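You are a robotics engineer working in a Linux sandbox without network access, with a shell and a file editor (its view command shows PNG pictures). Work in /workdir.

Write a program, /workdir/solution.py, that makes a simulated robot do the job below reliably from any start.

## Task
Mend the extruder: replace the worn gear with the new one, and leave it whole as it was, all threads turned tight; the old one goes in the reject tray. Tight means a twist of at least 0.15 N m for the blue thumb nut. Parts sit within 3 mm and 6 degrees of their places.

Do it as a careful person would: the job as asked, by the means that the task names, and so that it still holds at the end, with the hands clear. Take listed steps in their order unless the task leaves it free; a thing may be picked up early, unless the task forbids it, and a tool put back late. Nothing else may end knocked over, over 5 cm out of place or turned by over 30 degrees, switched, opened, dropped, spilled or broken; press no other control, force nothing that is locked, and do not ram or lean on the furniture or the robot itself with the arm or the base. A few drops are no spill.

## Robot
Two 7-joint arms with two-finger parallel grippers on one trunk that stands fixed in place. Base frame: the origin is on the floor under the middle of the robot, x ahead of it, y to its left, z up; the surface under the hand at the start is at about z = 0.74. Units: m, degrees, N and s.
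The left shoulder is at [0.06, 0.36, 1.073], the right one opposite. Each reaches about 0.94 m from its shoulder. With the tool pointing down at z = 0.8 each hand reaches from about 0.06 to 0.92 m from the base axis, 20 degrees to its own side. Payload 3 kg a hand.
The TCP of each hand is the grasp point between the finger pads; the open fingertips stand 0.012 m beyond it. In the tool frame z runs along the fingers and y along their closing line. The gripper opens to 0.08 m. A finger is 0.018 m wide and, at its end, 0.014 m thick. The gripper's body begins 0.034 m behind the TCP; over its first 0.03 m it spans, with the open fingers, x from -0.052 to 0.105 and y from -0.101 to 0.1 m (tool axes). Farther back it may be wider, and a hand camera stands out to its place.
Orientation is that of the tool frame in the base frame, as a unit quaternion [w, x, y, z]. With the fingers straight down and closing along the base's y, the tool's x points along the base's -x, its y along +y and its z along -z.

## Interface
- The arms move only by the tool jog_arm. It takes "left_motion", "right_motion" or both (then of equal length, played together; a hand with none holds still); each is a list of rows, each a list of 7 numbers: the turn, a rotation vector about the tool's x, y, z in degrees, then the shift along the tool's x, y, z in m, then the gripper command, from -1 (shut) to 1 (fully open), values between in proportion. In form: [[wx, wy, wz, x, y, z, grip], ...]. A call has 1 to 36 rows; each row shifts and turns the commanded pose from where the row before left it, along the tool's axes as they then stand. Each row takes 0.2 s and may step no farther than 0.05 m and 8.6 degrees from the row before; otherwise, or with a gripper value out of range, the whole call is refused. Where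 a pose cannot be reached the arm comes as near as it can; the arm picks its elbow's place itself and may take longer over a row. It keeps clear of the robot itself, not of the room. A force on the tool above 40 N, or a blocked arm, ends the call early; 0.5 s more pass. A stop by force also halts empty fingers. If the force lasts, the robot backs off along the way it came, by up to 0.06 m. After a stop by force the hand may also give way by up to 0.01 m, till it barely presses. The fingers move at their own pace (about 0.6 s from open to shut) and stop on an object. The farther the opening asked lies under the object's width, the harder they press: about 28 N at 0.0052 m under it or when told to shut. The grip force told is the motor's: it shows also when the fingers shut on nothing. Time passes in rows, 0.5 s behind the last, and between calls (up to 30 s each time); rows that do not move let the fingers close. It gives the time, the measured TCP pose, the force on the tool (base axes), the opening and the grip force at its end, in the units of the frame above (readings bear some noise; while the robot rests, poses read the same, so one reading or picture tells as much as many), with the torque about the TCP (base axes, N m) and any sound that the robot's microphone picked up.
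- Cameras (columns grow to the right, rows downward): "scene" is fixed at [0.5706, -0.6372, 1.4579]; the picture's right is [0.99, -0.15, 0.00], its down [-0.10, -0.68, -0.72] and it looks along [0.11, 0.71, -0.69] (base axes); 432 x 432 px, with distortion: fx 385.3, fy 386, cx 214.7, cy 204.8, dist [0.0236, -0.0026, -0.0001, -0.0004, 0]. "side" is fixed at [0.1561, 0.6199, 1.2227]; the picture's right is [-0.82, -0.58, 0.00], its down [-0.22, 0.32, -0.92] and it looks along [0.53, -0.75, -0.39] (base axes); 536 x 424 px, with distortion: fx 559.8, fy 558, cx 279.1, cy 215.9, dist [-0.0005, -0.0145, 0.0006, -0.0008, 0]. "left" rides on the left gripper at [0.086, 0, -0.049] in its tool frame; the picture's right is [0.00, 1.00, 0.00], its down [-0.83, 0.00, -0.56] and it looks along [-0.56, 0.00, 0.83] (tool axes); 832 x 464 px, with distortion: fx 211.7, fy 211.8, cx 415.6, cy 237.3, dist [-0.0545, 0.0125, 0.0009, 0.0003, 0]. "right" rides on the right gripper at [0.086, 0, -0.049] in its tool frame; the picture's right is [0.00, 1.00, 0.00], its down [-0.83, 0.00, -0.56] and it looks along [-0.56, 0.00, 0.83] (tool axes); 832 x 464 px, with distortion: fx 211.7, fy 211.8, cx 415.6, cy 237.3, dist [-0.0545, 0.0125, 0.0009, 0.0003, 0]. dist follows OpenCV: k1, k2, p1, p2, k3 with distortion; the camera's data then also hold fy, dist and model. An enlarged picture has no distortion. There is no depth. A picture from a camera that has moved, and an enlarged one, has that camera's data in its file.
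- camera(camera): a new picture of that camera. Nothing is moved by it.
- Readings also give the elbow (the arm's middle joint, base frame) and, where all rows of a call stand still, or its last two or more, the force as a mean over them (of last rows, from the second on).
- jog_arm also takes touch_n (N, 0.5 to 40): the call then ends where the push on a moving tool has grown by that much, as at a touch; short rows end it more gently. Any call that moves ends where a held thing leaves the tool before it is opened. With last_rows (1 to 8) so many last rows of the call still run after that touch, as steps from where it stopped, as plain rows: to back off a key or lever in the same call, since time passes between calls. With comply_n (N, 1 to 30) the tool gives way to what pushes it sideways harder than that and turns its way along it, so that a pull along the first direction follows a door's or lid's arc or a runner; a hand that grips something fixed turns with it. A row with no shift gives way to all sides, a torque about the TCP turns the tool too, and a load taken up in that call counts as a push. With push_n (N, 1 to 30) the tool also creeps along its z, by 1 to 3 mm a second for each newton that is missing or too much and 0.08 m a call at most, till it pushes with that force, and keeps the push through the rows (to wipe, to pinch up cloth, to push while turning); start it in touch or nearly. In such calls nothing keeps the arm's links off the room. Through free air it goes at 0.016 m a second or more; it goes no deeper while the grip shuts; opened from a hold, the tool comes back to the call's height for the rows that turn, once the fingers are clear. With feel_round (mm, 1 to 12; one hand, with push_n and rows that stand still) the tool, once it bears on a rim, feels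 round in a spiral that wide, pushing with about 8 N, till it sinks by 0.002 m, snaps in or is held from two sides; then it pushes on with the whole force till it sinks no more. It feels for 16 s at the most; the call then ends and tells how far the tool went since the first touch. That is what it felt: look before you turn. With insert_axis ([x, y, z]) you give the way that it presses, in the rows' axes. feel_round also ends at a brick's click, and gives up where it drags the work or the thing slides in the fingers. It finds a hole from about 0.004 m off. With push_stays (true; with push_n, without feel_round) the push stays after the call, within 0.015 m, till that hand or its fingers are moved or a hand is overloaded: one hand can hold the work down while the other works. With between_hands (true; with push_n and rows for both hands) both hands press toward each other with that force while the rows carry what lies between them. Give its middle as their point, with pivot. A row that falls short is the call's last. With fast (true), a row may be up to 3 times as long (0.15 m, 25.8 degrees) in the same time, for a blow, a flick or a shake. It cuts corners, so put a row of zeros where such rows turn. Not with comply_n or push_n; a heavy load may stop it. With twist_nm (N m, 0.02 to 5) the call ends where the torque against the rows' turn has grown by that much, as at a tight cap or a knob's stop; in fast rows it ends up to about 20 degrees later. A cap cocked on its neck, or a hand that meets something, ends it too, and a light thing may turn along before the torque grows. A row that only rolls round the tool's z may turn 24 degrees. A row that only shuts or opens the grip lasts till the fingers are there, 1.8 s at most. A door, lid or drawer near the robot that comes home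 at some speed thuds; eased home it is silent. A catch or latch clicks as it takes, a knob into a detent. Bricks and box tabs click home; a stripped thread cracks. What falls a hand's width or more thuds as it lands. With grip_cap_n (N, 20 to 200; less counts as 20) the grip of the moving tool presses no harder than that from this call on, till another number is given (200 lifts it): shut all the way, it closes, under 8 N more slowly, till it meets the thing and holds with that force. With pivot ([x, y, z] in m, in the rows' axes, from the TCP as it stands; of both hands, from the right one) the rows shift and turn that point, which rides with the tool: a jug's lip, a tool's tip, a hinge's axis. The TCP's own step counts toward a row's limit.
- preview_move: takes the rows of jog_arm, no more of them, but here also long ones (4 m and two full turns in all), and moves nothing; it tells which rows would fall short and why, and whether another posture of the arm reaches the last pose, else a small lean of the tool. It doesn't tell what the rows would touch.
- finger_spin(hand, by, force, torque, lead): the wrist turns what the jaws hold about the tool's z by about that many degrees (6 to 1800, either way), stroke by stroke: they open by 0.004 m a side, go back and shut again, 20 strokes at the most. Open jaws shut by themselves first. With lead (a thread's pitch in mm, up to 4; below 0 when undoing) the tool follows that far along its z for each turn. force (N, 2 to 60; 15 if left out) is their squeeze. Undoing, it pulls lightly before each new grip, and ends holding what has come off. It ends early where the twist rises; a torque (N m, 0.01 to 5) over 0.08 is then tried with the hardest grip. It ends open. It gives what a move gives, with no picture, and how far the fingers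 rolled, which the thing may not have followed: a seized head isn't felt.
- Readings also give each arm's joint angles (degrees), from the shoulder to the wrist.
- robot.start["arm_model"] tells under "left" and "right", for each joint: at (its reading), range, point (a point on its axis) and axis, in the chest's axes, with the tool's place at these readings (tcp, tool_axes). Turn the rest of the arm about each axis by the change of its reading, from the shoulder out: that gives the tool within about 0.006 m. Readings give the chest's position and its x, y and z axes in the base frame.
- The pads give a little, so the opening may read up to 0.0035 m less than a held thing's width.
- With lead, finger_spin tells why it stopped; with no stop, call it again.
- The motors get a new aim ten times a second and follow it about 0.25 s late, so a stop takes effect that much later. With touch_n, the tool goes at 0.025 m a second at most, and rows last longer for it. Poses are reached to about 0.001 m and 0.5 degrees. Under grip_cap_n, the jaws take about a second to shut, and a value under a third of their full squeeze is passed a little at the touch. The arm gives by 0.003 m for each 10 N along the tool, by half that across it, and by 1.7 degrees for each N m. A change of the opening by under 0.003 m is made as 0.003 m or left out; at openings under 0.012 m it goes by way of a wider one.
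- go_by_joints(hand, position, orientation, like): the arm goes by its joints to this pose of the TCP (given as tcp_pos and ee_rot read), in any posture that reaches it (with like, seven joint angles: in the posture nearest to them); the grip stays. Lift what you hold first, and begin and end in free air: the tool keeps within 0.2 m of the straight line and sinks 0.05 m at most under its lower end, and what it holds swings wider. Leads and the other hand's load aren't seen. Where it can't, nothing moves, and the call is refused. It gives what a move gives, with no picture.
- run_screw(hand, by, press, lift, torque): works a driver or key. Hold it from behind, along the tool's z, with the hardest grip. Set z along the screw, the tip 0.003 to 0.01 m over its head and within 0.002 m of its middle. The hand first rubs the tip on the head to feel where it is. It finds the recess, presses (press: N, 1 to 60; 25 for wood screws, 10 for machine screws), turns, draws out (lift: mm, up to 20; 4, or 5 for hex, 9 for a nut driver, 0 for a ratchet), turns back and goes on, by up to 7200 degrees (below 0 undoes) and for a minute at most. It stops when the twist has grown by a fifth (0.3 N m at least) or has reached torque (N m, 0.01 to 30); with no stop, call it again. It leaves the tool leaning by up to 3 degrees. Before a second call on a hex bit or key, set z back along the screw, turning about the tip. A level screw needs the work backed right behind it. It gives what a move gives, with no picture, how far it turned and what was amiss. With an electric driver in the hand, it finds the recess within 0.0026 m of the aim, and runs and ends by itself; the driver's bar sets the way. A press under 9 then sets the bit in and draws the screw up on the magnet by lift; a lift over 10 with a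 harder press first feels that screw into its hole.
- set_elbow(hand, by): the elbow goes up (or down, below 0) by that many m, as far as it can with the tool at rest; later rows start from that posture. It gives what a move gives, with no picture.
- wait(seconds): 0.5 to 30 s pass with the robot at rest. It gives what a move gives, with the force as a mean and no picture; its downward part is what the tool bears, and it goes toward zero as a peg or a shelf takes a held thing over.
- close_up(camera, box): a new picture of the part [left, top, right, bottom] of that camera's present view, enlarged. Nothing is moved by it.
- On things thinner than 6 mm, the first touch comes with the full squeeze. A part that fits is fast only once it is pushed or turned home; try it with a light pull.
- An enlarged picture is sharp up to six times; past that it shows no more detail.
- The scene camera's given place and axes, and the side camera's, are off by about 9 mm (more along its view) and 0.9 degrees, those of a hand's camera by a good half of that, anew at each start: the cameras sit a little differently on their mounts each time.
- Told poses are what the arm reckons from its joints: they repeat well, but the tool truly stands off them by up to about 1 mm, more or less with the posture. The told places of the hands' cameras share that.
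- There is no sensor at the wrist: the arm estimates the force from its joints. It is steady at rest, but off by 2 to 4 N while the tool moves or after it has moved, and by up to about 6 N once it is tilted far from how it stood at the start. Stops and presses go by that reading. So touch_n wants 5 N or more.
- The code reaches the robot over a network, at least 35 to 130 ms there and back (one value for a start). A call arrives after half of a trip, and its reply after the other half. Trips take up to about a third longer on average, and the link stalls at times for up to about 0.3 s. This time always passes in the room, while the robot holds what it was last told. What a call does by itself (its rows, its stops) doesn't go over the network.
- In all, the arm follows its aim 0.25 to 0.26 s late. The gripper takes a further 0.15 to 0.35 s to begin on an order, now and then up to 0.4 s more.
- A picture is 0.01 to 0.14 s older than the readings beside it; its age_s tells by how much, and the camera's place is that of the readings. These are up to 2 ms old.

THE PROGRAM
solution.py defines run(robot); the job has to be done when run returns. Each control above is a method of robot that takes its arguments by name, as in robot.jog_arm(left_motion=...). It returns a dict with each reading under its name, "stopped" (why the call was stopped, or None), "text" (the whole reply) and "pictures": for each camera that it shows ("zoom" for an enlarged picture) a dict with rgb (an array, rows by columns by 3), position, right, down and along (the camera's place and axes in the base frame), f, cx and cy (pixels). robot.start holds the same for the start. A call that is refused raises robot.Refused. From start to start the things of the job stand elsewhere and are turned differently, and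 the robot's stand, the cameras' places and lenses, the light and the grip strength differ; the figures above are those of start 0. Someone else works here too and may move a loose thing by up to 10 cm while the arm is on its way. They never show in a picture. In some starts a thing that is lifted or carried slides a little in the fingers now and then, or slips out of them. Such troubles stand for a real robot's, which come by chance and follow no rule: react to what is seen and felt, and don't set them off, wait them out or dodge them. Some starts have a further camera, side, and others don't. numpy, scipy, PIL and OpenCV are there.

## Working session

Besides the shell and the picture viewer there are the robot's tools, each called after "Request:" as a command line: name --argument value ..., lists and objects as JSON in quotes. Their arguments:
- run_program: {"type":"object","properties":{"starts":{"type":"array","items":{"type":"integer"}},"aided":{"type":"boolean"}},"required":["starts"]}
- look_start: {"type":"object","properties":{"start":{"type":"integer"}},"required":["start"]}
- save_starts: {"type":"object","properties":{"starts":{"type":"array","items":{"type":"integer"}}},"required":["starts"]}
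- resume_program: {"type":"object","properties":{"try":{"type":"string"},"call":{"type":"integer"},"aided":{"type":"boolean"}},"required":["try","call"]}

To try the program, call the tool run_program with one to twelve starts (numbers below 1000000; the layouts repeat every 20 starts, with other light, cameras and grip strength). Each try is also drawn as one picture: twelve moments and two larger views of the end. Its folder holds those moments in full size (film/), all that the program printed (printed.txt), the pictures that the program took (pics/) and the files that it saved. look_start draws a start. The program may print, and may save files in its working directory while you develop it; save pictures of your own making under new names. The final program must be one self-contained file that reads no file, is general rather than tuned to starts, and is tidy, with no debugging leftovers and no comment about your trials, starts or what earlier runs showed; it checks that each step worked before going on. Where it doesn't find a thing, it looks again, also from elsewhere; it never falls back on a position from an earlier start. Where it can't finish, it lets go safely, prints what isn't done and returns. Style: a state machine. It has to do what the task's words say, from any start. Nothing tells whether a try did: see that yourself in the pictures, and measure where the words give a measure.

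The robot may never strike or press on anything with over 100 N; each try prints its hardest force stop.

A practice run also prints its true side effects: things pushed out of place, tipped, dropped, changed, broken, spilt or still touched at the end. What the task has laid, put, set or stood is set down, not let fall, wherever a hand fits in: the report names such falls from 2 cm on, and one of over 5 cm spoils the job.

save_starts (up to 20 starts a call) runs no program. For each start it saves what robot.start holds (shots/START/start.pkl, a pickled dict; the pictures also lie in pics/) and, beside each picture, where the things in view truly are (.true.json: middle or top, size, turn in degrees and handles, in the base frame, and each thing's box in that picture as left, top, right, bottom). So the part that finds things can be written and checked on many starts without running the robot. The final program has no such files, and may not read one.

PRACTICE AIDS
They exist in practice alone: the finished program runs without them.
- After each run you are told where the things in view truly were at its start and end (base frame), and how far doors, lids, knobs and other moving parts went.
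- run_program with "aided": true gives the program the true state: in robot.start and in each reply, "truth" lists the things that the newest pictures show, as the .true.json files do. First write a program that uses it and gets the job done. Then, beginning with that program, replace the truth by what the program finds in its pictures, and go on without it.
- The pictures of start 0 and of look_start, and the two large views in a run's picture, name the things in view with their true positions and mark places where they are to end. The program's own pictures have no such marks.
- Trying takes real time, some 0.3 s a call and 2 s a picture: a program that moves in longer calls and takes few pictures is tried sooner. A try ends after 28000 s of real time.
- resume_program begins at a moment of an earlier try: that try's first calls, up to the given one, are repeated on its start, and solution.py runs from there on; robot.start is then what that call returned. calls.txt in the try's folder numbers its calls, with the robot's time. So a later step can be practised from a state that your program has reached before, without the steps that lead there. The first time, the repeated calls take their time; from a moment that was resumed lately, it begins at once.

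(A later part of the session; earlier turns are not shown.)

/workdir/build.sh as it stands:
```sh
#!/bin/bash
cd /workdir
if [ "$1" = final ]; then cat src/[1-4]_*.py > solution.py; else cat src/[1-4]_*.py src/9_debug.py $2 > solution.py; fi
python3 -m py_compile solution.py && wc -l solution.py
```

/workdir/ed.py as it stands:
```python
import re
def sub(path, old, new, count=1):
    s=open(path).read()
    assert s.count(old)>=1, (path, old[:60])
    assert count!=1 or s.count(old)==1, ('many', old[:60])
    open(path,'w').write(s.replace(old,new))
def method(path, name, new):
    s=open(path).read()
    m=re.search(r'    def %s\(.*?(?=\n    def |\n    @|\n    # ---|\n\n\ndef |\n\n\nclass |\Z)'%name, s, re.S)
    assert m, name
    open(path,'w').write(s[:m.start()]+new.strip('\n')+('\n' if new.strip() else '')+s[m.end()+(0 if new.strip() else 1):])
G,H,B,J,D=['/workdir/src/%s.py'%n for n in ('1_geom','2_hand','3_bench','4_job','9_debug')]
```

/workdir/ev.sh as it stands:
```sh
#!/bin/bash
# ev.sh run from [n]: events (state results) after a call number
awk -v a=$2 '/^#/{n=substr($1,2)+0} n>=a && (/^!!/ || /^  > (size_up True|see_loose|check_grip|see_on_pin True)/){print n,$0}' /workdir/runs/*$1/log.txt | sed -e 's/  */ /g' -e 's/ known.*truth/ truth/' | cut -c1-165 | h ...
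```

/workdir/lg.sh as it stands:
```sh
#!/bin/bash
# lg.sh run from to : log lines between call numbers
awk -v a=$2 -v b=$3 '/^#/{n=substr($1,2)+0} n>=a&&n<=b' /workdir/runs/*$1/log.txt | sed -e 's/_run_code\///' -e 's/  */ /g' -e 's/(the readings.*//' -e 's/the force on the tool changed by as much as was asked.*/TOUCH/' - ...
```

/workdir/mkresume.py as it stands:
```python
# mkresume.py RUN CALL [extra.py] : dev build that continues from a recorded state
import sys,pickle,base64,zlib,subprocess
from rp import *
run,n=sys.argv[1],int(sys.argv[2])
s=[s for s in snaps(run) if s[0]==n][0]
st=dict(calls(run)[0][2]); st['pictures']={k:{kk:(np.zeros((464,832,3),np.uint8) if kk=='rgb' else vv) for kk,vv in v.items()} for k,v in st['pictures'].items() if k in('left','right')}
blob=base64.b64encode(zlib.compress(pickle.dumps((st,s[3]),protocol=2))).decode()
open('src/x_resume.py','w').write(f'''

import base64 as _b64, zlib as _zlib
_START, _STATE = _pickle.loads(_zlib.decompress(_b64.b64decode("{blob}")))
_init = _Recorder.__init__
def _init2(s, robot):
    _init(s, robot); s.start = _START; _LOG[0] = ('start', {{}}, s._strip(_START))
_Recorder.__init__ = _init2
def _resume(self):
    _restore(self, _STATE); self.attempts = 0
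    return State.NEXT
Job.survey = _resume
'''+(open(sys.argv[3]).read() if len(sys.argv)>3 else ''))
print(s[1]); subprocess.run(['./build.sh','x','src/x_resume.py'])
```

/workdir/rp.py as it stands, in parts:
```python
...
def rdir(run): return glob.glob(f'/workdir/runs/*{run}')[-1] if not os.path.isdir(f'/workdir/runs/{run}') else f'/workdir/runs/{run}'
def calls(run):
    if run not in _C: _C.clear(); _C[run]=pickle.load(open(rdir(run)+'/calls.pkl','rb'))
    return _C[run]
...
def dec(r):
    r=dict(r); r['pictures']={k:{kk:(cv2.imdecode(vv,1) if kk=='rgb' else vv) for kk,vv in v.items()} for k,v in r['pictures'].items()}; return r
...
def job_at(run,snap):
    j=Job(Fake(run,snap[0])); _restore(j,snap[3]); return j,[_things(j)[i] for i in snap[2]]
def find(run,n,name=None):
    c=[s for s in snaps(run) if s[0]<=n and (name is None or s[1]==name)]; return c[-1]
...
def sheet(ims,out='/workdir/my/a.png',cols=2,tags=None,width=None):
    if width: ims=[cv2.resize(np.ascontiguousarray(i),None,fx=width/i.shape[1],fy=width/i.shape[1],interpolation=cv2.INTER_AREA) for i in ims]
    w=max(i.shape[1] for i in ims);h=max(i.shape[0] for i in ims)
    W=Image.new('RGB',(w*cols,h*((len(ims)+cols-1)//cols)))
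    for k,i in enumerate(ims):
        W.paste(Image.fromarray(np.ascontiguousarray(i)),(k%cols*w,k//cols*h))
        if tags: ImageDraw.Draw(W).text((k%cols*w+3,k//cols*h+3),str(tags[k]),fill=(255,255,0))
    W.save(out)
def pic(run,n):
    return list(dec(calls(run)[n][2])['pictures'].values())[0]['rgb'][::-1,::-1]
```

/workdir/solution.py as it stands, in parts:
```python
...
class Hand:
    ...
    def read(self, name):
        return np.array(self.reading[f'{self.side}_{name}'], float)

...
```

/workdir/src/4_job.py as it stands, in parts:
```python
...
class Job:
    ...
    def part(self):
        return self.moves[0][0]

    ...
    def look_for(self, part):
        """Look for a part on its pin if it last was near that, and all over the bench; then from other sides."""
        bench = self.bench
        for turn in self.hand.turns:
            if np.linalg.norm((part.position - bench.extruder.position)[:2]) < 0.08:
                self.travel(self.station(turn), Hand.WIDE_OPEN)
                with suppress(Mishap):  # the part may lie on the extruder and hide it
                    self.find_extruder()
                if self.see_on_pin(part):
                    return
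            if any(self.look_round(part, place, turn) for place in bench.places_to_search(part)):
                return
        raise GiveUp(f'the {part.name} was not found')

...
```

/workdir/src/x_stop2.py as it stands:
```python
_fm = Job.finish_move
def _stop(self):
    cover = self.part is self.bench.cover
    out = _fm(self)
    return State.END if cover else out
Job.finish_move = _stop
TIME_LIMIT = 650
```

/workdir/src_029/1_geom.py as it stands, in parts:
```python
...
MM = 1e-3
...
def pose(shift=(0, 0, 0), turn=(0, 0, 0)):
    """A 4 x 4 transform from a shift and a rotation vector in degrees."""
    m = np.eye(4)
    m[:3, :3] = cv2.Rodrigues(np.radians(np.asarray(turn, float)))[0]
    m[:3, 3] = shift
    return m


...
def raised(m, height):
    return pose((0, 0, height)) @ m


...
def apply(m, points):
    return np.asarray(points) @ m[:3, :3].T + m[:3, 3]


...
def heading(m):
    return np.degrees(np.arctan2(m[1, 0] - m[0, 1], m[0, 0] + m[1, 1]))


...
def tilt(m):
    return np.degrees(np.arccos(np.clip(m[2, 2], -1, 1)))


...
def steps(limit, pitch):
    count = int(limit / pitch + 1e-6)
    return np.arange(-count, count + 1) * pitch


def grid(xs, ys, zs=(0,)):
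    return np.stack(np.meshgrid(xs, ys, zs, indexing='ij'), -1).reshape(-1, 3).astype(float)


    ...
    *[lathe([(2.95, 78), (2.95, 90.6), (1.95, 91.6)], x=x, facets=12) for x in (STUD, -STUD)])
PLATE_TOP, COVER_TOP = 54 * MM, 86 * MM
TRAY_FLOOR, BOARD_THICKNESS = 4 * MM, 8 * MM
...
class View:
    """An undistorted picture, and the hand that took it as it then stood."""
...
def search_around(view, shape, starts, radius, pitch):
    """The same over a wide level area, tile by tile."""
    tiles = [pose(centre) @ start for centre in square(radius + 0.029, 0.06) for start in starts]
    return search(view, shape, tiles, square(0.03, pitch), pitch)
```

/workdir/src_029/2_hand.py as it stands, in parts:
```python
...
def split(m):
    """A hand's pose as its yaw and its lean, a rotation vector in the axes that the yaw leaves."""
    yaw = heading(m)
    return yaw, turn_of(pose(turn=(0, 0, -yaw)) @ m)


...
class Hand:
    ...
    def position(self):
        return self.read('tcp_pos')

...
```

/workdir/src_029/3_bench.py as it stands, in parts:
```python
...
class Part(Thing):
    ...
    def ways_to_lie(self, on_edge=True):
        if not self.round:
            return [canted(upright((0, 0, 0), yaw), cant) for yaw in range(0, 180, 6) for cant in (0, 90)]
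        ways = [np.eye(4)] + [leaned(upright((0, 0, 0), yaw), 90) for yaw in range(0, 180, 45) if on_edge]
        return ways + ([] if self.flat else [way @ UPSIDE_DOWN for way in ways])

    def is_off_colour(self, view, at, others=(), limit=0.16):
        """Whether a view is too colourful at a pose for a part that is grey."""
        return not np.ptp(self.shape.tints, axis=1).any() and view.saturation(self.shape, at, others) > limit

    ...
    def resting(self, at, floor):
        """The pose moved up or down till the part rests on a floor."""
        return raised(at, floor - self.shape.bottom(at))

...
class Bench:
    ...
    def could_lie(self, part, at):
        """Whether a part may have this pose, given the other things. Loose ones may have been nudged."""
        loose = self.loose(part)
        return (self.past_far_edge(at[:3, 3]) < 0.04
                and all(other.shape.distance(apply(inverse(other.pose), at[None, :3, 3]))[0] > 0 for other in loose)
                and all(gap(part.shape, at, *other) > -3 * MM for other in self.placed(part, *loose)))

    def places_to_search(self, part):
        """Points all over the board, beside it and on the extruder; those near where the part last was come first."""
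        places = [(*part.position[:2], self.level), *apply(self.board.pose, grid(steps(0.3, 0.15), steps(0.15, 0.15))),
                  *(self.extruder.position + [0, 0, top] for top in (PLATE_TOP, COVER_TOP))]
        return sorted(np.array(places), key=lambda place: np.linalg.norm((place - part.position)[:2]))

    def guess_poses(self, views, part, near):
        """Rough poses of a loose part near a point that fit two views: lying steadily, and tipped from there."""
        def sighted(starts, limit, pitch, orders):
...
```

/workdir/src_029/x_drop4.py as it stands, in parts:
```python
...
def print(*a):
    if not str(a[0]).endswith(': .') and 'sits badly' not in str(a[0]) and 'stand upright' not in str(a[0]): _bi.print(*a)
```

```bash
cd /workdir && ./lg.sh 030_start3 1 30 150 | grep -v sup | head -40; cat > w7.py <<'EOF'
from rp import *
L=calls('030_start3')
ns=[n for n,c in enumerate(L[:24]) if c[0]=='close_up']
sheet([pic('030_start3',n) for n in ns[:9]],cols=3,tags=ns[:9],width=420)
EOF
python3 w7.py
```

```text
#1 310s look_for/travel/go l [534.8, 2.3, 903.8] y-90.3 j7 -53.4 F [0.8, 0.9, 1.3] Mz 0.03 op 0.0796 0.0 
#2 look_for/find_extruder/look close_up [347, 119, 486, 311]
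#3 look_for/find_extruder/look close_up [321, 85, 512, 345]
#4 look_for/find_extruder/look close_up [199, 0, 634, 464]
!! find_extruder Mishap the extruder is not where it was
#5 look_for/see_on_pin/look close_up [348, 157, 487, 342]
 > see_on_pin False cover at [533.7 5.4 880.2] known False truth [([0.533, 0.006, 0.853], 24)] seat [533.7 5.4 798.2]
#6 313s hover_over/travel/go l [533.3, -14.4, 958.2] y-89.8 j7 -51.4 F [-1.2, 0.5, 0.4] Mz -0.13 op 0.0796 0.1 
#7 spot/look_down_on/look close_up [284, 33, 549, 246]
#8 327s hover_over/travel/go l [499.3, -44.7, 903.2] y-90.2 j7 -46.4 F [0.6, -2.1, 0.0] Mz -0.01 op 0.0796 0.0 
#9 size_up/view_of/look close_up [345, 15, 483, 248]
#10 328s hover_over/travel/go l [497.9, 85.3, 902.5] y-90.2 j7 -57.8 F [0.2, 1.0, 2.5] Mz 0.0 op 0.0796 0.0 
#11 size_up/view_of/look close_up [347, 190, 486, 332]
 > size_up False cover at [533.7 5.4 880.2] known False truth [([0.533, 0.006, 0.853], 24)]
#12 336s hover_over/travel/go l [499.1, -84.8, 905.0] y-90.0 j7 -44.3 F [-0.1, 0.5, 1.0] Mz 0.0 op 0.0796 0.0 
#13 size_up/view_of/look close_up [346, 13, 485, 246]
#14 338s hover_over/travel/go l [499.0, 46.5, 903.2] y-89.6 j7 -54.3 F [0.6, -0.2, -0.3] Mz -0.01 op 0.0796 0.1 
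#15 size_up/view_of/look close_up [346, 190, 485, 331]
 > size_up False cover at [533.7 5.4 880.2] known False truth [([0.533, 0.006, 0.853], 24)]
#16 345s hover_over/travel/go l [568.1, -47.7, 902.4] y-90.1 j7 -51.8 F [-0.6, 0.7, 0.3] Mz -0.11 op 0.0796 0.0 
#17 size_up/view_of/look close_up [348, 12, 486, 248]
#18 347s hover_over/travel/go l [569.0, 82.9, 903.7] y-90.1 j7 -62.2 F [-0.7, 1.2, 2.6] Mz 0.0 op 0.0796 0.1 
#19 size_up/view_of/look close_up [346, 190, 485, 331]
 > size_up False cover at [533.7 5.4 880.2] known False truth [([0.533, 0.006, 0.853], 24)]
#20 354s hover_over/travel/go l [534.6, -17.0, 958.9] y-90.0 j7 -51.3 F [0.3, 2.0, 0.8] Mz -0.06 op 0.0796 0.1 
#21 spot/look_down_on/look close_up [242, 14, 588, 271]
#22 368s hover_over/travel/go l [557.8, -119.2, 902.6] y-90.0 j7 -45.7 F [-0.5, 1.2, 1.4] Mz -0.02 op 0.0796 0.1 
#23 size_up/view_of/look close_up [347, 0, 485, 299]
#24 369s hover_over/travel/go l [557.3, 10.7, 903.3] y-90.0 j7 -55.0 F [-0.6, -0.3, 2.2] Mz -0.04 op 0.0796 0.0 
#25 size_up/view_of/look close_up [347, 214, 486, 378]
 > size_up False cover at [533.7 5.4 880.2] known False truth [([0.533, 0.006, 0.853], 24)]
#26 377s hover_over/travel/go l [507.4, -21.8, 903.3] y-90.0 j7 -48.7 F [-0.9, 0.8, 1.1] Mz -0.07 op 0.0796 0.1 
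#27 size_up/view_of/look close_up [347, 0, 486, 299]
#28 378s hover_over/travel/go l [507.7, 108.2, 903.2] y-90.0 j7 -60.8 F [-0.2, 0.9, 0.9] Mz 0.01 op 0.0796 0.2 
#29 size_up/view_of/look close_up [346, 215, 485, 379]
 > size_up False cover at [533.7 5.4 880.2] known False truth [([0.533, 0.006, 0.853], 24)]
#30 387s hover_over/travel/go l [557.5, -81.8, 903.1] y-90.0 j7 -47.8 F [-1.8, 0.1, 2.8] Mz 0.01 op 0.0796 0.0 
```

View /workdir/my/a.png

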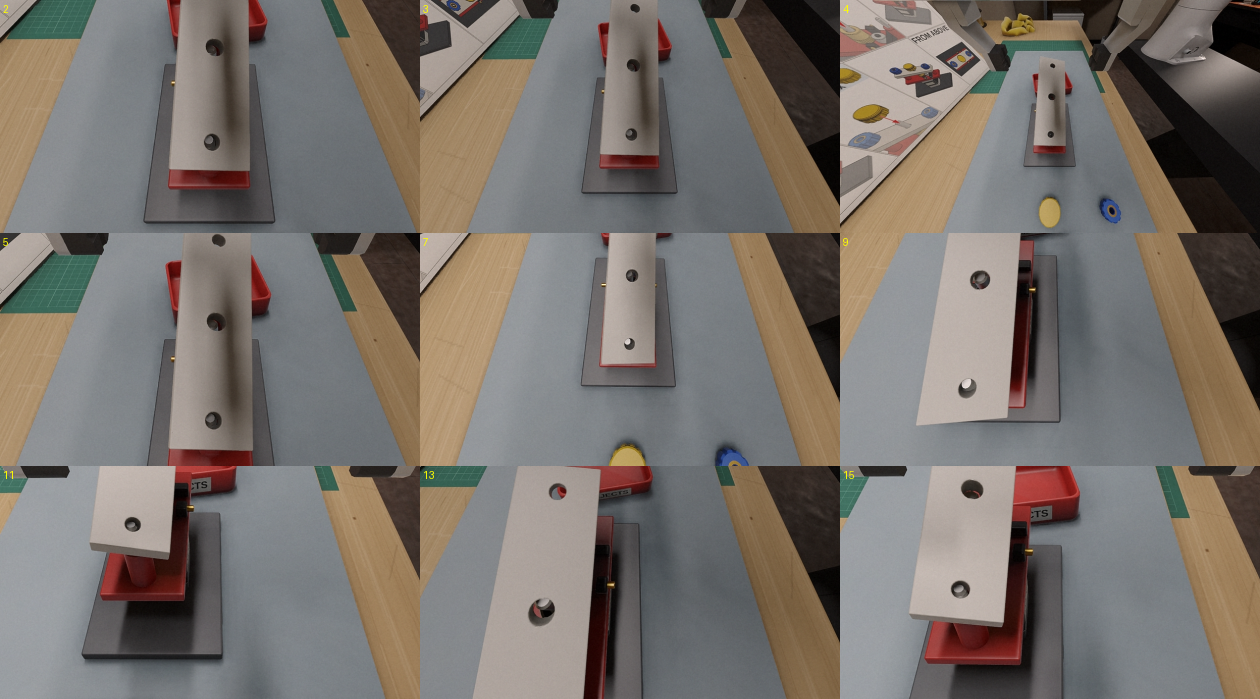

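```bash
cd /workdir && grep -n "look_down_on" runs/030_start3/log.txt | cut -c1-90 | head -6; cat > w8.py <<'EOF'
from rp import *
run='030_start3'
L=calls(run); T={int(l.split()[0][1:]):l for l in open(rdir(run)+'/log.txt') if l[0]=='#'}
ns=[n for n in T if 'look_down_on/look' in T[n]][:4]
s=find(run,3,'search'); j,_=job_at(run,s); b=j.bench; p=b.cover; h=j.left; E=b.extruder.position
def view(n):
    m=max(k for k in range(n) if 'left_tcp_pos' in L[k][2]); h.reading=L[m][2]
    return View(dec(L[n][2])['pictures']['zoom'],h)
v=view(ns[-1])
for lev in (0.086,0.1):
    place=E+[0,0,lev]
    starts=[p.resting(pose(place)@w,place[2]) for w in p.ways_to_lie(on_edge=False)]
    t=time.time(); f=search_around(v,p.shape,starts,0.12,2.5*MM)[:6]
    print(lev,[(round(sc,2),np.round((a[:3,3]-E)*1e3).tolist(),round(heading(a)),round(tilt(a)),bool(p.is_off_colour(v,a)),bool(b.could_lie(p,raised(a,8*MM)))) for sc,a in f],time.time()-t)
for n in sorted(T):
    if 'view_of/look' in T[n] and n<75:
        vv=view(n); print(n,np.round((vv.hand_pose[:3,3]-E)*1e3),L[n][1]['box'])
EOF
timeout 200 python3 w8.py
```

```text
15:#7 spot/look_down_on/look close_up [284, 33, 549, 246]
192:#21 spot/look_down_on/look close_up [242, 14, 588, 271]
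371:#35 spot/look_down_on/look close_up [202, 0, 631, 291]
564:#49 spot/look_down_on/look close_up [285, 34, 548, 247]
751:#63 spot/look_down_on/look close_up [284, 34, 548, 247]
988:#77 spot/look_down_on/look close_up [284, 33, 548, 246]
0.086 [(np.float64(0.77), [20.0, 30.0, 104.0], 90, 90, False, True), (np.float64(0.71), [-2.0, 0.0, 90.0], 90, 0, False, False), (np.float64(0.7), [-97.0, 0.0, 104.0], 90, 90, True, True), (np.float64(0.69), [20.0, -2.0, 104.0], 90, 90, False, True), (np.float64(0.69), [-20.0, 30.0, 104.0], 84, 90, False, True), (np.float64(0.64), [-2.0, 48.0, 90.0], 90, 0, False, False)] 10.797009944915771
0.1 [(np.float64(0.79), [-2.0, 2.0, 104.0], 90, 0, False, True), (np.float64(0.78), [17.0, 33.0, 118.0], 90, 90, False, True), (np.float64(0.71), [-2.0, 2.0, 104.0], 84, 0, False, True), (np.float64(0.7), [17.0, 0.0, 118.0], 90, 90, False, True), (np.float64(0.69), [-17.0, 35.0, 118.0], 84, 90, False, True), (np.float64(0.67), [-90.0, 20.0, 118.0], 90, 90, True, True)] 10.158281803131104
9 [-36. -48. 155.] [345, 15, 483, 248]
11 [-37.  82. 154.] [347, 190, 486, 332]
13 [-36. -88. 157.] [346, 13, 485, 246]
15 [-36.  43. 155.] [346, 190, 485, 331]
17 [ 33. -51. 154.] [348, 12, 486, 248]
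19 [ 34.  80. 155.] [346, 190, 485, 331]
23 [  23. -122.  154.] [347, 0, 485, 299]
25 [ 22.   8. 155.] [347, 214, 486, 378]
27 [-28. -25. 155.] [347, 0, 486, 299]
29 [-27. 105. 155.] [346, 215, 485, 379]
31 [ 22. -85. 155.] [347, 0, 486, 299]
33 [ 23.  45. 155.] [346, 215, 485, 379]
37 [ 20. -65. 155.] [348, 0, 488, 348]
39 [ 20.  65. 155.] [347, 237, 486, 418]
41 [ 20. -30. 155.] [347, 0, 488, 347]
43 [ 20. 100. 155.] [347, 237, 486, 417]
45 [ -30. -105.  155.] [343, 0, 509, 348]
47 [-30.  25. 155.] [349, 237, 488, 418]
51 [-36. -47. 155.] [347, 14, 485, 248]
53 [-35.  83. 155.] [346, 190, 485, 331]
55 [-36. -95. 155.] [347, 13, 486, 247]
57 [-36.  36. 155.] [346, 189, 485, 330]
59 [  29. -122.  154.] [346, 15, 485, 248]
61 [ 30.   9. 155.] [346, 191, 485, 331]
65 [ 11. -12. 155.] [315, 76, 518, 196]
67 [ 11. 119. 155.] [345, 217, 488, 294]
69 [-12. -12. 155.] [315, 78, 518, 198]
71 [-11. 118. 156.] [343, 217, 485, 294]
73 [-19.  55. 155.] [348, 13, 487, 248]
```

```bash
cd /workdir && cat > /tmp/e.py <<'EOF'
from ed import *
sub(G,"PLATE_TOP, COVER_TOP = 54 * MM, 86 * MM","PLATE_TOP, COVER_TOP, SHAFT_TOP = 54 * MM, 86 * MM, 103 * MM")
method(B,'places_to_search','''
    def places_to_search(self, part):
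        """Points all over the board, beside it and on the extruder; those near where the part last was come first."""
        tops = (SHAFT_TOP if part is self.cover else COVER_TOP, PLATE_TOP)
        places = [(*part.position[:2], self.level), *(self.extruder.position + [0, 0, top] for top in tops),
                  *apply(self.board.pose, grid(steps(0.3, 0.15), steps(0.15, 0.15)))]
        return sorted(np.array(places), key=lambda place: np.linalg.norm((place - part.position)[:2]))
''')
EOF
PYTHONPATH=. python3 /tmp/e.py; python3 mkresume.py 029_start3 175 src/x_stop2.py
```

```text
2039 solution.py
search
```

Request:
resume_program --try "029_start3" --call 175 --aided true

```text
start 3: the program ran to its end; ended at 459 s after 60 calls; force stops 0; side effects: none; picture: runs/031_start3/film.png
truly, at the start (base frame, m): new gear middle [0.567, 0.199, 0.756], turned -53.0 degrees; extruder cover middle [0.535, 0.0, 0.83], turned -90.0 degrees; blue thumb nut middle [0.535, 0.046, 0.841], turned -90.0 degrees; blue thumb nut middle [0.535, -0.046, 0.841], turned -90.0 degrees; feed wheel middle [0.535, 0.0, 0.848], turned -90.0 degrees; worn gear middle [0.535, 0.0, 0.81], turned -90.0 degrees; scrap top [0.529, -0.136, 0.752], turned -169.0 degrees; reject tray middle [0.529, -0.136, 0.76], turned -169.0 degrees; extruder body middle [0.535, 0.0, 0.799], turned -90.0 degrees; extruder parts board middle [0.535, 0.0, 0.748], turned -90.0 degrees; extruder leaflet middle [0.882, -0.065, 0.873], turned -102.0 degrees
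truly, at the end (base frame, m): new gear middle [0.567, 0.199, 0.756], turned -53.0 degrees; ball bearing middle [0.535, 0.002, 0.821], turned -90.0 degrees; extruder cover middle [0.566, 0.305, 0.752], turned -89.0 degrees; blue thumb nut middle [0.512, 0.164, 0.755], turned 107.0 degrees; blue thumb nut middle [0.452, 0.127, 0.755], turned -118.0 degrees; feed wheel middle [0.536, 0.128, 0.755], turned -90.0 degrees; worn gear middle [0.535, 0.002, 0.81], turned -90.0 degrees; scrap top [0.529, -0.136, 0.752], turned -169.0 degrees; extruder body middle [0.535, 0.003, 0.799], turned -91.0 degrees; extruder parts board middle [0.535, 0.0, 0.748], turned -90.0 degrees; reject tray middle [0.529, -0.136, 0.76], turned -169.0 degrees
```

```bash
cd /workdir; ./ev.sh 031_start3 0 20
```

```text
4 !! find_extruder Mishap the extruder is not where it was
33 > size_up True cover err [ 0.2 -1.4 2.4] yaw 89.6/-92.0 tilt 22.0/24 at [0.533, 0.006, 0.853]
36 > see_loose True cover err [-0.5 1. 2.4] yaw 90.1/-92.0 tilt 22.0/24 at [0.533, 0.006, 0.853]
44 > check_grip True cover err [ 0.2 -1.3 1.2] yaw -91.3/-94.0 tilt 22.5/23 at [0.523, 0.006, 0.897] local [ 2.1 -0. 8.2] [ -0. -19.1 2.4]
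48 > check_grip True cover err [-0. -1.6 1.2] yaw -89.2/-90.0 tilt 2.2/1 at [0.524, 0.251, 0.886] local [1.4 0.1 7.2] [ -0. -21.6 0.7]
60 > size_up True cover err [-0.4 -0.2 0.2] yaw 90.9/-89.0 tilt 0.0/0 at [0.566, 0.305, 0.752]
```

```bash
cd /workdir && ./build.sh final && awk 'length>120{print FILENAME": "FNR}' solution.py; python3 -m pyflakes solution.py 2>&1 | head; python3 - <<'EOF'
import ast,re
src=open('/workdir/solution.py').read(); t=ast.parse(src)
names=set()
for n in ast.walk(t):
    if isinstance(n,(ast.FunctionDef,ast.ClassDef)): names.add(n.name)
    if isinstance(n,ast.Name) and isinstance(n.ctx,ast.Store) and n.id.isupper(): names.add(n.id)
    if isinstance(n,ast.Attribute) and isinstance(n.ctx,ast.Store): names.add(n.attr)
    if isinstance(n,ast.alias): names.add(n.asname or n.name)
print([n for n in sorted(names) if len(re.findall(r'\b%s\b'%n,src))<2])
print(re.findall(r'.*\b(?:truth|debug|trial|open\(|pickle|start \d|TODO)\b.*',src))
EOF
cat u4.py; timeout 280 python3 smoke.py 2>&1 | tail -5
```

```text
1881 solution.py
python3.13: No module named pyflakes
['inspect', 'park', 'pick_up', 'recover', 'survey', 'take_off']
[]
# final nut angles: forward angle from first touch (mod 360), per nut; 126 = 0.15 Nm
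import pickle,glob,sys,numpy as np
for d in sorted(glob.glob('runs/'+sys.argv[1]+'_*')):
    L=pickle.load(open(d+'/calls.pkl','rb'))
    T={int(l.split()[0][1:]):l.split() for l in open(d+'/log.txt') if l[0]=='#'}
    out=[];cur=None
    for n in range(1,len(L)):
        w=T[n][2] if len(T[n])>2 else ''; r=L[n][2]
        if 'left_moment' not in r or not ('start_thread' in w or 'tighten' in w or 'regrip_nut' in w or 'turn_nut' in w) or 'unscrew' in w: continue
        c=[t for t in r.get('truth',[]) if 'nut' in t['name']]; p=np.array(r['left_tcp_pos'])
        b=[t for t in r.get('truth',[]) if 'body' in t['name'] ] or [t for t in r.get('truth',[]) if 'cover' in t['name'] ]
        if not c or not b: continue
        t=min(c,key=lambda t:np.linalg.norm(np.array(t['centre'])-p)); y=t['yaw']-b[0]['yaw']
        if w.endswith('start_thread/feel'): cur=dict(y0=y,n=n,k=0); out.append(cur)
        if cur is not None and 'tighten' in w: cur['a']=(cur['y0']-y)%360; cur['z']=t['centre'][2]; cur['k']+= w.endswith('turn_nut'); cur['f']=r['left_finger_force']
    print(d[5:],[(o['n'],round(o['y0']),round(o.get('a',-1)),o.get('z'),o['k'],o.get('f')) for o in out])
bearing -156 (array([-0.  ,  0.31,  0.01]), -120, 46, 'fall -0') 0.2s
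bearing 46 (array([-0.03,  0.24,  0.02]), -60, -33, 'fall 5') 0.2s
bearing -66 (array([-0.  ,  0.31,  0.01]), -120, 46, 'fall 4') 0.2s
bearing 102 (array([-0.03,  0.24,  0.02]), -60, -33, 'fall -0') 0.2s
bearing 20 (array([-0.01,  0.28,  0.01]), -60, -20, 'fall 6') 0.2s
```

Request:
run_program --starts '[76,77,78,79,80,81,82,83,84,85,86,87]' --aided false

```text
start 76: the program ran to its end; ended at 822 s after 554 calls; force stops 0; side effects: none; picture: runs/032_start76/film.png
truly, at the start (base frame, m): new gear middle [0.462, 0.307, 0.756], turned -108.0 degrees; extruder cover middle [0.485, 0.1, 0.83], turned -90.0 degrees; blue thumb nut middle [0.485, 0.146, 0.841], turned -90.0 degrees; blue thumb nut middle [0.485, 0.054, 0.841], turned -90.0 degrees; feed wheel middle [0.485, 0.1, 0.848], turned -90.0 degrees; worn gear middle [0.485, 0.1, 0.81], turned -90.0 degrees; scrap top [0.415, -0.14, 0.752], turned -90.0 degrees; reject tray middle [0.415, -0.14, 0.76], turned -90.0 degrees; extruder body middle [0.485, 0.1, 0.799], turned -90.0 degrees; extruder parts board middle [0.485, 0.1, 0.748], turned -90.0 degrees
truly, at the end (base frame, m): new gear middle [0.486, 0.1, 0.81], turned -109.0 degrees; extruder cover middle [0.486, 0.1, 0.83], turned -92.0 degrees; blue thumb nut middle [0.487, 0.146, 0.841], turned 95.0 degrees; blue thumb nut middle [0.484, 0.055, 0.841], turned 92.0 degrees; feed wheel middle [0.485, 0.1, 0.848], turned -92.0 degrees; worn gear middle [0.415, -0.141, 0.76], turned -91.0 degrees; scrap top [0.415, -0.141, 0.752], turned -90.0 degrees; yellow cloth middle [0.659, -0.53, 0.761], its own corners [[0.602, -0.594, 0.741], [0.577, -0.527, 0.741], [0.732, -0.539, 0.741], [0.708, -0.645, 0.742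]], 24% lying open; reject tray middle [0.415, -0.141, 0.76], turned -90.0 degrees; extruder body middle [0.485, 0.1, 0.799], turned -92.0 degrees
PICK_UP: the thumb nut is not where it was
Done: the new gear is in, the extruder is whole and the worn gear is in the reject tray.

start 77: the program ran to its end; ended at 824 s after 526 calls; force stops 0; side effects: none; picture: runs/032_start77/film.png
truly, at the start (base frame, m): new gear middle [0.697, 0.157, 0.756], turned 5.0 degrees; ball bearing middle [0.635, 0.0, 0.821], turned -90.0 degrees; extruder cover middle [0.635, 0.0, 0.83], turned -90.0 degrees; blue thumb nut middle [0.635, 0.046, 0.841], turned -90.0 degrees; blue thumb nut middle [0.635, -0.046, 0.841], turned -90.0 degrees; feed wheel middle [0.635, 0.0, 0.848], turned -90.0 degrees; worn gear middle [0.635, 0.0, 0.81], turned -90.0 degrees; scrap top [0.565, -0.24, 0.752], turned -90.0 degrees; reject tray middle [0.565, -0.24, 0.76], turned -90.0 degrees; extruder body middle [0.635, 0.0, 0.799], turned -90.0 degrees; extruder parts board middle [0.635, 0.0, 0.748], turned -90.0 degrees
truly, at the end (base frame, m): new gear middle [0.633, -0.001, 0.81], turned -3.0 degrees; ball bearing middle [0.634, -0.001, 0.821], turned -92.0 degrees; extruder cover middle [0.634, 0.0, 0.83], turned -92.0 degrees; blue thumb nut middle [0.635, 0.045, 0.841], turned 111.0 degrees; blue thumb nut middle [0.632, -0.046, 0.841], turned 104.0 degrees; feed wheel middle [0.634, -0.001, 0.848], turned -92.0 degrees; worn gear middle [0.565, -0.242, 0.76], turned -92.0 degrees; scrap top [0.565, -0.24, 0.752], turned -90.0 degrees; reject tray middle [0.565, -0.24, 0.76], turned -90.0 degrees
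Done: the new gear is in, the extruder is whole and the worn gear is in the reject tray.

start 78: the program ran to its end; ended at 789 s after 528 calls; force stops 0; side effects: none; picture: runs/032_start78/film.png
truly, at the start (base frame, m): new gear middle [0.596, 0.37, 0.756], turned -152.0 degrees; extruder cover middle [0.635, 0.15, 0.83], turned -90.0 degrees; blue thumb nut middle [0.635, 0.196, 0.841], turned -90.0 degrees; blue thumb nut middle [0.635, 0.104, 0.841], turned -90.0 degrees; feed wheel middle [0.635, 0.15, 0.848], turned -90.0 degrees; worn gear middle [0.635, 0.15, 0.81], turned -90.0 degrees; scrap top [0.565, -0.09, 0.752], turned -90.0 degrees; reject tray middle [0.565, -0.09, 0.76], turned -90.0 degrees; extruder body middle [0.635, 0.15, 0.799], turned -90.0 degrees
truly, at the end (base frame, m): new gear middle [0.635, 0.15, 0.81], turned -153.0 degrees; extruder cover middle [0.635, 0.149, 0.83], turned -90.0 degrees; blue thumb nut middle [0.635, 0.196, 0.841], turned 107.0 degrees; blue thumb nut middle [0.634, 0.104, 0.841], turned 105.0 degrees; feed wheel middle [0.635, 0.15, 0.848], turned -91.0 degrees; worn gear middle [0.565, -0.09, 0.76], turned -89.0 degrees; scrap top [0.565, -0.09, 0.752], turned -90.0 degrees
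Done: the new gear is in, the extruder is whole and the worn gear is in the reject tray.

start 79: the program ran to its end; ended at 784 s after 526 calls; force stops 0; side effects: none; picture: runs/032_start79/film.png
truly, at the start (base frame, m): new gear middle [0.594, 0.34, 0.756], turned -94.0 degrees; extruder cover middle [0.635, 0.15, 0.83], turned -90.0 degrees; blue thumb nut middle [0.635, 0.196, 0.841], turned -90.0 degrees; blue thumb nut middle [0.635, 0.104, 0.841], turned -90.0 degrees; feed wheel middle [0.635, 0.15, 0.848], turned -90.0 degrees; worn gear middle [0.635, 0.15, 0.81], turned -90.0 degrees; scrap top [0.565, -0.09, 0.752], turned -90.0 degrees; reject tray middle [0.565, -0.09, 0.76], turned -90.0 degrees; extruder body middle [0.635, 0.15, 0.799], turned -90.0 degrees; extruder parts board middle [0.635, 0.15, 0.748], turned -90.0 degrees
truly, at the end (base frame, m): new gear middle [0.634, 0.147, 0.81], turned -70.0 degrees; extruder cover middle [0.635, 0.147, 0.83], turned -92.0 degrees; blue thumb nut middle [0.636, 0.193, 0.841], turned 101.0 degrees; blue thumb nut middle [0.632, 0.102, 0.841], turned 103.0 degrees; feed wheel middle [0.634, 0.147, 0.848], turned -91.0 degrees; worn gear middle [0.566, -0.091, 0.76], turned -88.0 degrees; scrap top [0.566, -0.089, 0.752], turned -90.0 degrees
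Done: the new gear is in, the extruder is whole and the worn gear is in the reject tray.

start 80: the program ran to its end; ended at 800 s after 534 calls; force stops 0; side effects: none; picture: runs/032_start80/film.png
truly, at the start (base frame, m): new gear middle [0.693, 0.276, 0.756], turned 31.0 degrees; extruder cover middle [0.685, 0.0, 0.83], turned -90.0 degrees; blue thumb nut middle [0.685, 0.046, 0.841], turned -90.0 degrees; blue thumb nut middle [0.685, -0.046, 0.841], turned -90.0 degrees; feed wheel middle [0.685, 0.0, 0.848], turned -90.0 degrees; worn gear middle [0.685, 0.0, 0.81], turned -90.0 degrees; scrap top [0.615, -0.24, 0.752], turned -90.0 degrees; reject tray middle [0.615, -0.24, 0.76], turned -90.0 degrees; extruder body middle [0.685, 0.0, 0.799], turned -90.0 degrees; extruder parts board middle [0.685, 0.0, 0.748], turned -90.0 degrees
truly, at the end (base frame, m): new gear middle [0.686, 0.001, 0.81], turned -31.0 degrees; extruder cover middle [0.686, 0.002, 0.83], turned -92.0 degrees; blue thumb nut middle [0.687, 0.047, 0.841], turned 99.0 degrees; blue thumb nut middle [0.684, -0.045, 0.841], turned 98.0 degrees; feed wheel middle [0.685, 0.001, 0.848], turned -91.0 degrees; worn gear middle [0.615, -0.24, 0.76], turned -91.0 degrees; scrap top [0.615, -0.241, 0.752], turned -90.0 degrees; reject tray middle [0.615, -0.241, 0.76], turned -90.0 degrees
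Done: the new gear is in, the extruder is whole and the worn gear is in the reject tray.

start 81: the program ran to its end; ended at 832 s after 557 calls; force stops 0; side effects: none; picture: runs/032_start81/film.png
truly, at the start (base frame, m): new gear middle [0.622, 0.253, 0.756], turned 105.0 degrees; extruder cover middle [0.585, 0.05, 0.83], turned -90.0 degrees; blue thumb nut middle [0.585, 0.096, 0.841], turned -90.0 degrees; blue thumb nut middle [0.585, 0.004, 0.841], turned -90.0 degrees; feed wheel middle [0.585, 0.05, 0.848], turned -90.0 degrees; worn gear middle [0.585, 0.05, 0.81], turned -90.0 degrees; scrap top [0.556, -0.089, 0.752], turned -175.0 degrees; reject tray middle [0.556, -0.089, 0.76], turned -175.0 degrees; extruder body middle [0.585, 0.05, 0.799], turned -90.0 degrees; extruder parts board middle [0.585, 0.05, 0.748], turned -90.0 degrees; extruder leaflet middle [0.896, 0.138, 0.873], turned -84.0 degrees
truly, at the end (base frame, m): new gear middle [0.587, 0.048, 0.81], turned 39.0 degrees; extruder cover middle [0.587, 0.048, 0.83], turned -93.0 degrees; blue thumb nut middle [0.589, 0.094, 0.841], turned 109.0 degrees; blue thumb nut middle [0.584, 0.002, 0.841], turned 121.0 degrees; feed wheel middle [0.587, 0.048, 0.848], turned -94.0 degrees; worn gear middle [0.556, -0.09, 0.76], turned -91.0 degrees; scrap top [0.556, -0.089, 0.752], turned -175.0 degrees
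PICK_UP: the thumb nut is not where it was
Done: the new gear is in, the extruder is whole and the worn gear is in the reject tray.

start 82: the program ran to its end; ended at 822 s after 518 calls; force stops 0; side effects: none; picture: runs/032_start82/film.png
truly, at the start (base frame, m): new gear middle [0.645, 0.184, 0.756], turned -171.0 degrees; extruder cover middle [0.635, -0.05, 0.83], turned -90.0 degrees; blue thumb nut middle [0.635, -0.004, 0.841], turned -90.0 degrees; blue thumb nut middle [0.635, -0.096, 0.841], turned -90.0 degrees; feed wheel middle [0.635, -0.05, 0.848], turned -90.0 degrees; worn gear middle [0.635, -0.05, 0.81], turned -90.0 degrees; scrap top [0.565, -0.29, 0.752], turned -90.0 degrees; reject tray middle [0.565, -0.29, 0.76], turned -90.0 degrees; extruder body middle [0.635, -0.05, 0.799], turned -90.0 degrees; extruder parts board middle [0.635, -0.05, 0.748], turned -90.0 degrees
truly, at the end (base frame, m): new gear middle [0.635, -0.049, 0.81], turned 127.0 degrees; extruder cover middle [0.635, -0.05, 0.83], turned -93.0 degrees; blue thumb nut middle [0.637, -0.003, 0.841], turned 101.0 degrees; blue thumb nut middle [0.632, -0.095, 0.841], turned 103.0 degrees; feed wheel middle [0.635, -0.049, 0.848], turned -93.0 degrees; worn gear middle [0.566, -0.292, 0.76], turned -90.0 degrees; scrap top [0.566, -0.29, 0.752], turned -90.0 degrees; reject tray middle [0.566, -0.29, 0.76], turned -90.0 degrees
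Done: the new gear is in, the extruder is whole and the worn gear is in the reject tray.

start 83: the program ran to its end; ended at 855 s after 567 calls; force stops 0; side effects: none; picture: runs/032_start83/film.png
truly, at the start (base frame, m): new gear middle [0.567, 0.199, 0.756], turned -53.0 degrees; extruder cover middle [0.535, 0.0, 0.83], turned -90.0 degrees; blue thumb nut middle [0.535, 0.046, 0.841], turned -90.0 degrees; blue thumb nut middle [0.535, -0.046, 0.841], turned -90.0 degrees; feed wheel middle [0.535, 0.0, 0.848], turned -90.0 degrees; worn gear middle [0.535, 0.0, 0.81], turned -90.0 degrees; scrap top [0.529, -0.136, 0.752], turned -169.0 degrees; reject tray middle [0.529, -0.136, 0.76], turned -169.0 degrees; extruder body middle [0.535, 0.0, 0.799], turned -90.0 degrees; extruder parts board middle [0.535, 0.0, 0.748], turned -90.0 degrees; extruder leaflet middle [0.882, -0.065, 0.873], turned -102.0 degrees
truly, at the end (base frame, m): new gear middle [0.536, 0.001, 0.81], turned -115.0 degrees; extruder cover middle [0.536, 0.0, 0.83], turned -91.0 degrees; blue thumb nut middle [0.536, 0.047, 0.841], turned 104.0 degrees; blue thumb nut middle [0.534, -0.045, 0.841], turned 102.0 degrees; feed wheel middle [0.535, 0.001, 0.848], turned -100.0 degrees; worn gear middle [0.53, -0.137, 0.76], turned -89.0 degrees; scrap top [0.53, -0.136, 0.752], turned -169.0 degrees; reject tray middle [0.53, -0.136, 0.76], turned -169.0 degrees
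PARK: the feed wheel slipped from the fingers
FIT: the feed wheel sits badly in the fingers and is taken up anew
Done: the new gear is in, the extruder is whole and the worn gear is in the reject tray.

start 84: the program ran to its end; ended at 809 s after 543 calls; force stops 0; side effects: none; picture: runs/032_start84/film.png
truly, at the start (base frame, m): new gear middle [0.434, 0.259, 0.756], turned 34.0 degrees; extruder cover middle [0.485, 0.1, 0.83], turned -90.0 degrees; blue thumb nut middle [0.485, 0.146, 0.841], turned -90.0 degrees; blue thumb nut middle [0.485, 0.054, 0.841], turned -90.0 degrees; feed wheel middle [0.485, 0.1, 0.848], turned -90.0 degrees; scrap top [0.415, -0.14, 0.752], turned -90.0 degrees; reject tray middle [0.415, -0.14, 0.76], turned -90.0 degrees; extruder body middle [0.485, 0.1, 0.799], turned -90.0 degrees; extruder leaflet middle [0.812, 0.063, 0.873], turned -94.0 degrees; extruder parts board middle [0.485, 0.1, 0.748], turned -90.0 degrees
truly, at the end (base frame, m): new gear middle [0.483, 0.101, 0.81], turned 37.0 degrees; extruder cover middle [0.483, 0.102, 0.83], turned -89.0 degrees; blue thumb nut middle [0.483, 0.147, 0.841], turned 106.0 degrees; blue thumb nut middle [0.484, 0.055, 0.841], turned 117.0 degrees; feed wheel middle [0.484, 0.101, 0.848], turned -89.0 degrees; worn gear middle [0.416, -0.139, 0.76], turned -91.0 degrees; scrap top [0.415, -0.139, 0.752], turned -90.0 degrees; yellow cloth middle [0.659, -0.53, 0.761], its own corners [[0.602, -0.594, 0.741], [0.577, -0.527, 0.741], [0.732, -0.539, 0.741], [0.708, -0.645, 0.742]], 24% lying open; reject tray middle [0.415, -0.139, 0.76], turned -90.0 degrees; extruder body middle [0.484, 0.101, 0.799], turned -89.0 degrees
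Done: the new gear is in, the extruder is whole and the worn gear is in the reject tray.

start 85: the program ran to its end; ended at 878 s after 580 calls; force stops 0; side effects: none; picture: runs/032_start85/film.png
truly, at the start (base frame, m): new gear middle [0.59, 0.284, 0.756], turned 14.0 degrees; extruder cover middle [0.685, 0.1, 0.83], turned -90.0 degrees; blue thumb nut middle [0.685, 0.146, 0.841], turned -90.0 degrees; blue thumb nut middle [0.685, 0.054, 0.841], turned -90.0 degrees; feed wheel middle [0.685, 0.1, 0.848], turned -90.0 degrees; worn gear middle [0.685, 0.1, 0.81], turned -90.0 degrees; scrap top [0.615, -0.14, 0.752], turned -90.0 degrees; reject tray middle [0.615, -0.14, 0.76], turned -90.0 degrees; extruder body middle [0.685, 0.1, 0.799], turned -90.0 degrees; extruder parts board middle [0.685, 0.1, 0.748], turned -90.0 degrees
truly, at the end (base frame, m): new gear middle [0.685, 0.099, 0.81], turned 11.0 degrees; extruder cover middle [0.686, 0.098, 0.83], turned -95.0 degrees; blue thumb nut middle [0.689, 0.145, 0.841], turned 112.0 degrees; blue thumb nut middle [0.681, 0.053, 0.841], turned 99.0 degrees; feed wheel middle [0.685, 0.099, 0.848], turned -95.0 degrees; worn gear middle [0.616, -0.143, 0.76], turned -97.0 degrees; scrap top [0.615, -0.14, 0.752], turned -90.0 degrees
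TAKE_OFF: the worn gear is stuck
REJECT: the tray is not where it was
FIT: the thumb nut sits badly in the fingers and is taken up anew
Done: the new gear is in, the extruder is whole and the worn gear is in the reject tray.

start 86: the program ran to its end; ended at 824 s after 543 calls; force stops 0; side effects: none; picture: runs/032_start86/film.png
truly, at the start (base frame, m): new gear middle [0.637, 0.267, 0.756], turned 135.0 degrees; extruder cover middle [0.635, 0.05, 0.83], turned -90.0 degrees; blue thumb nut middle [0.635, 0.096, 0.841], turned -90.0 degrees; blue thumb nut middle [0.635, 0.004, 0.841], turned -90.0 degrees; feed wheel middle [0.635, 0.05, 0.848], turned -90.0 degrees; worn gear middle [0.635, 0.05, 0.81], turned -90.0 degrees; scrap top [0.565, -0.19, 0.752], turned -90.0 degrees; reject tray middle [0.565, -0.19, 0.76], turned -90.0 degrees; extruder body middle [0.635, 0.05, 0.799], turned -90.0 degrees; extruder parts board middle [0.635, 0.05, 0.748], turned -90.0 degrees
truly, at the end (base frame, m): new gear middle [0.636, 0.052, 0.81], turned 73.0 degrees; extruder cover middle [0.636, 0.051, 0.83], turned -91.0 degrees; blue thumb nut middle [0.637, 0.098, 0.841], turned 104.0 degrees; blue thumb nut middle [0.634, 0.006, 0.841], turned 103.0 degrees; feed wheel middle [0.636, 0.052, 0.848], turned -91.0 degrees; worn gear middle [0.567, -0.189, 0.76], turned -86.0 degrees; scrap top [0.566, -0.19, 0.752], turned -90.0 degrees; reject tray middle [0.566, -0.19, 0.76], turned -90.0 degrees
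Done: the new gear is in, the extruder is whole and the worn gear is in the reject tray.

start 87: the program ran to its end; ended at 859 s after 536 calls; force stops 0; side effects: none; picture: runs/032_start87/film.png
truly, at the start (base frame, m): new gear middle [0.579, 0.307, 0.756], turned -81.0 degrees; extruder cover middle [0.685, 0.05, 0.83], turned -90.0 degrees; blue thumb nut middle [0.685, 0.096, 0.841], turned -90.0 degrees; blue thumb nut middle [0.685, 0.004, 0.841], turned -90.0 degrees; feed wheel middle [0.685, 0.05, 0.848], turned -90.0 degrees; worn gear middle [0.685, 0.05, 0.81], turned -90.0 degrees; scrap top [0.615, -0.19, 0.752], turned -90.0 degrees; reject tray middle [0.615, -0.19, 0.76], turned -90.0 degrees; extruder body middle [0.685, 0.05, 0.799], turned -90.0 degrees; extruder parts board middle [0.685, 0.05, 0.748], turned -90.0 degrees
truly, at the end (base frame, m): new gear middle [0.685, 0.051, 0.81], turned -82.0 degrees; extruder cover middle [0.685, 0.051, 0.83], turned -92.0 degrees; blue thumb nut middle [0.686, 0.097, 0.841], turned 102.0 degrees; blue thumb nut middle [0.684, 0.005, 0.841], turned 13.0 degrees; feed wheel middle [0.685, 0.051, 0.848], turned -91.0 degrees; worn gear middle [0.619, -0.19, 0.76], turned -87.0 degrees; scrap top [0.615, -0.19, 0.752], turned -90.0 degrees; reject tray middle [0.615, -0.19, 0.76], turned -90.0 degrees
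PICK_UP: the thumb nut is not where it was
Done: the new gear is in, the extruder is whole and the worn gear is in the reject tray.
```

```bash
cd /workdir; cp solution.py solution_032.py; cp -r src src_032; ls runs/032_start87 runs/032_start87/film; ls runs/032_start87/pics | wc -l; tail -45 runs/032_start87/calls.txt | cut -c1-200 | head -24; timeout 250 python3 u4.py 029 2>&1 | cut -c1-170
```

```text
runs/032_start87:
calls.txt
film
film.png
pics
printed.txt
solution.py

runs/032_start87/film:
00_0s.png
01_41s.png
02_66s.png
03_101s.png
04_150s.png
05_215s.png
06_266s.png
07_369s.png
08_508s.png
09_664s.png
10_740s.png
11_859s.png
176
492 809.8 s jog_arm
493 810.8 s jog_arm
494 812.4 s jog_arm
495 813.5 s jog_arm
496 814.5 s jog_arm
497 816.2 s jog_arm
498 822.1 s jog_arm
499 824.1 s jog_arm
500 824.2 s close_up
501 824.5 s close_up
502 825.8 s jog_arm
503 827.5 s jog_arm
504 828.3 s jog_arm
505 830.7 s jog_arm
506 831.5 s jog_arm
507 832.4 s jog_arm
508 833.2 s jog_arm
509 834.0 s jog_arm
510 834.9 s jog_arm
511 835.7 s jog_arm
512 836.5 s jog_arm
513 837.4 s jog_arm
514 838.2 s jog_arm
515 839.0 s jog_arm
029_start0 [(556, -1, 137, 0.841, 42, 27.5), (645, 165, 139, 0.841, 44, 28.0)]
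029_start1 [(416, -32, 140, 0.841, 49, 37.4), (504, -18, 142, 0.841, 45, 36.6)]
029_start11 []
029_start14 [(428, -30, 143, 0.841, 47, 44.9), (524, -24, 150, 0.841, 48, 45.0)]
029_start2 [(461, -30, 146, 0.841, 48, 43.3), (561, -23, 146, 0.84, 46, 43.1)]
029_start3 []
029_start4 [(457, -28, 146, 0.841, 48, 38.0), (554, -19, -1, None, 0, None), (566, -19, 144, 0.841, 45, 37.7)]
029_start5 [(513, -30, 137, 0.841, 47, 28.8), (606, -26, 141, 0.841, 48, 28.9)]
029_start6 []
029_start7 [(475, -32, 139, 0.841, 48, 29.7), (573, 256, 143, 0.841, 44, 30.1)]
029_start8 [(447, -30, 127, 0.841, 41, 37.0), (527, -14, 127, 0.841, 39, 37.4)]
029_start9 []
```

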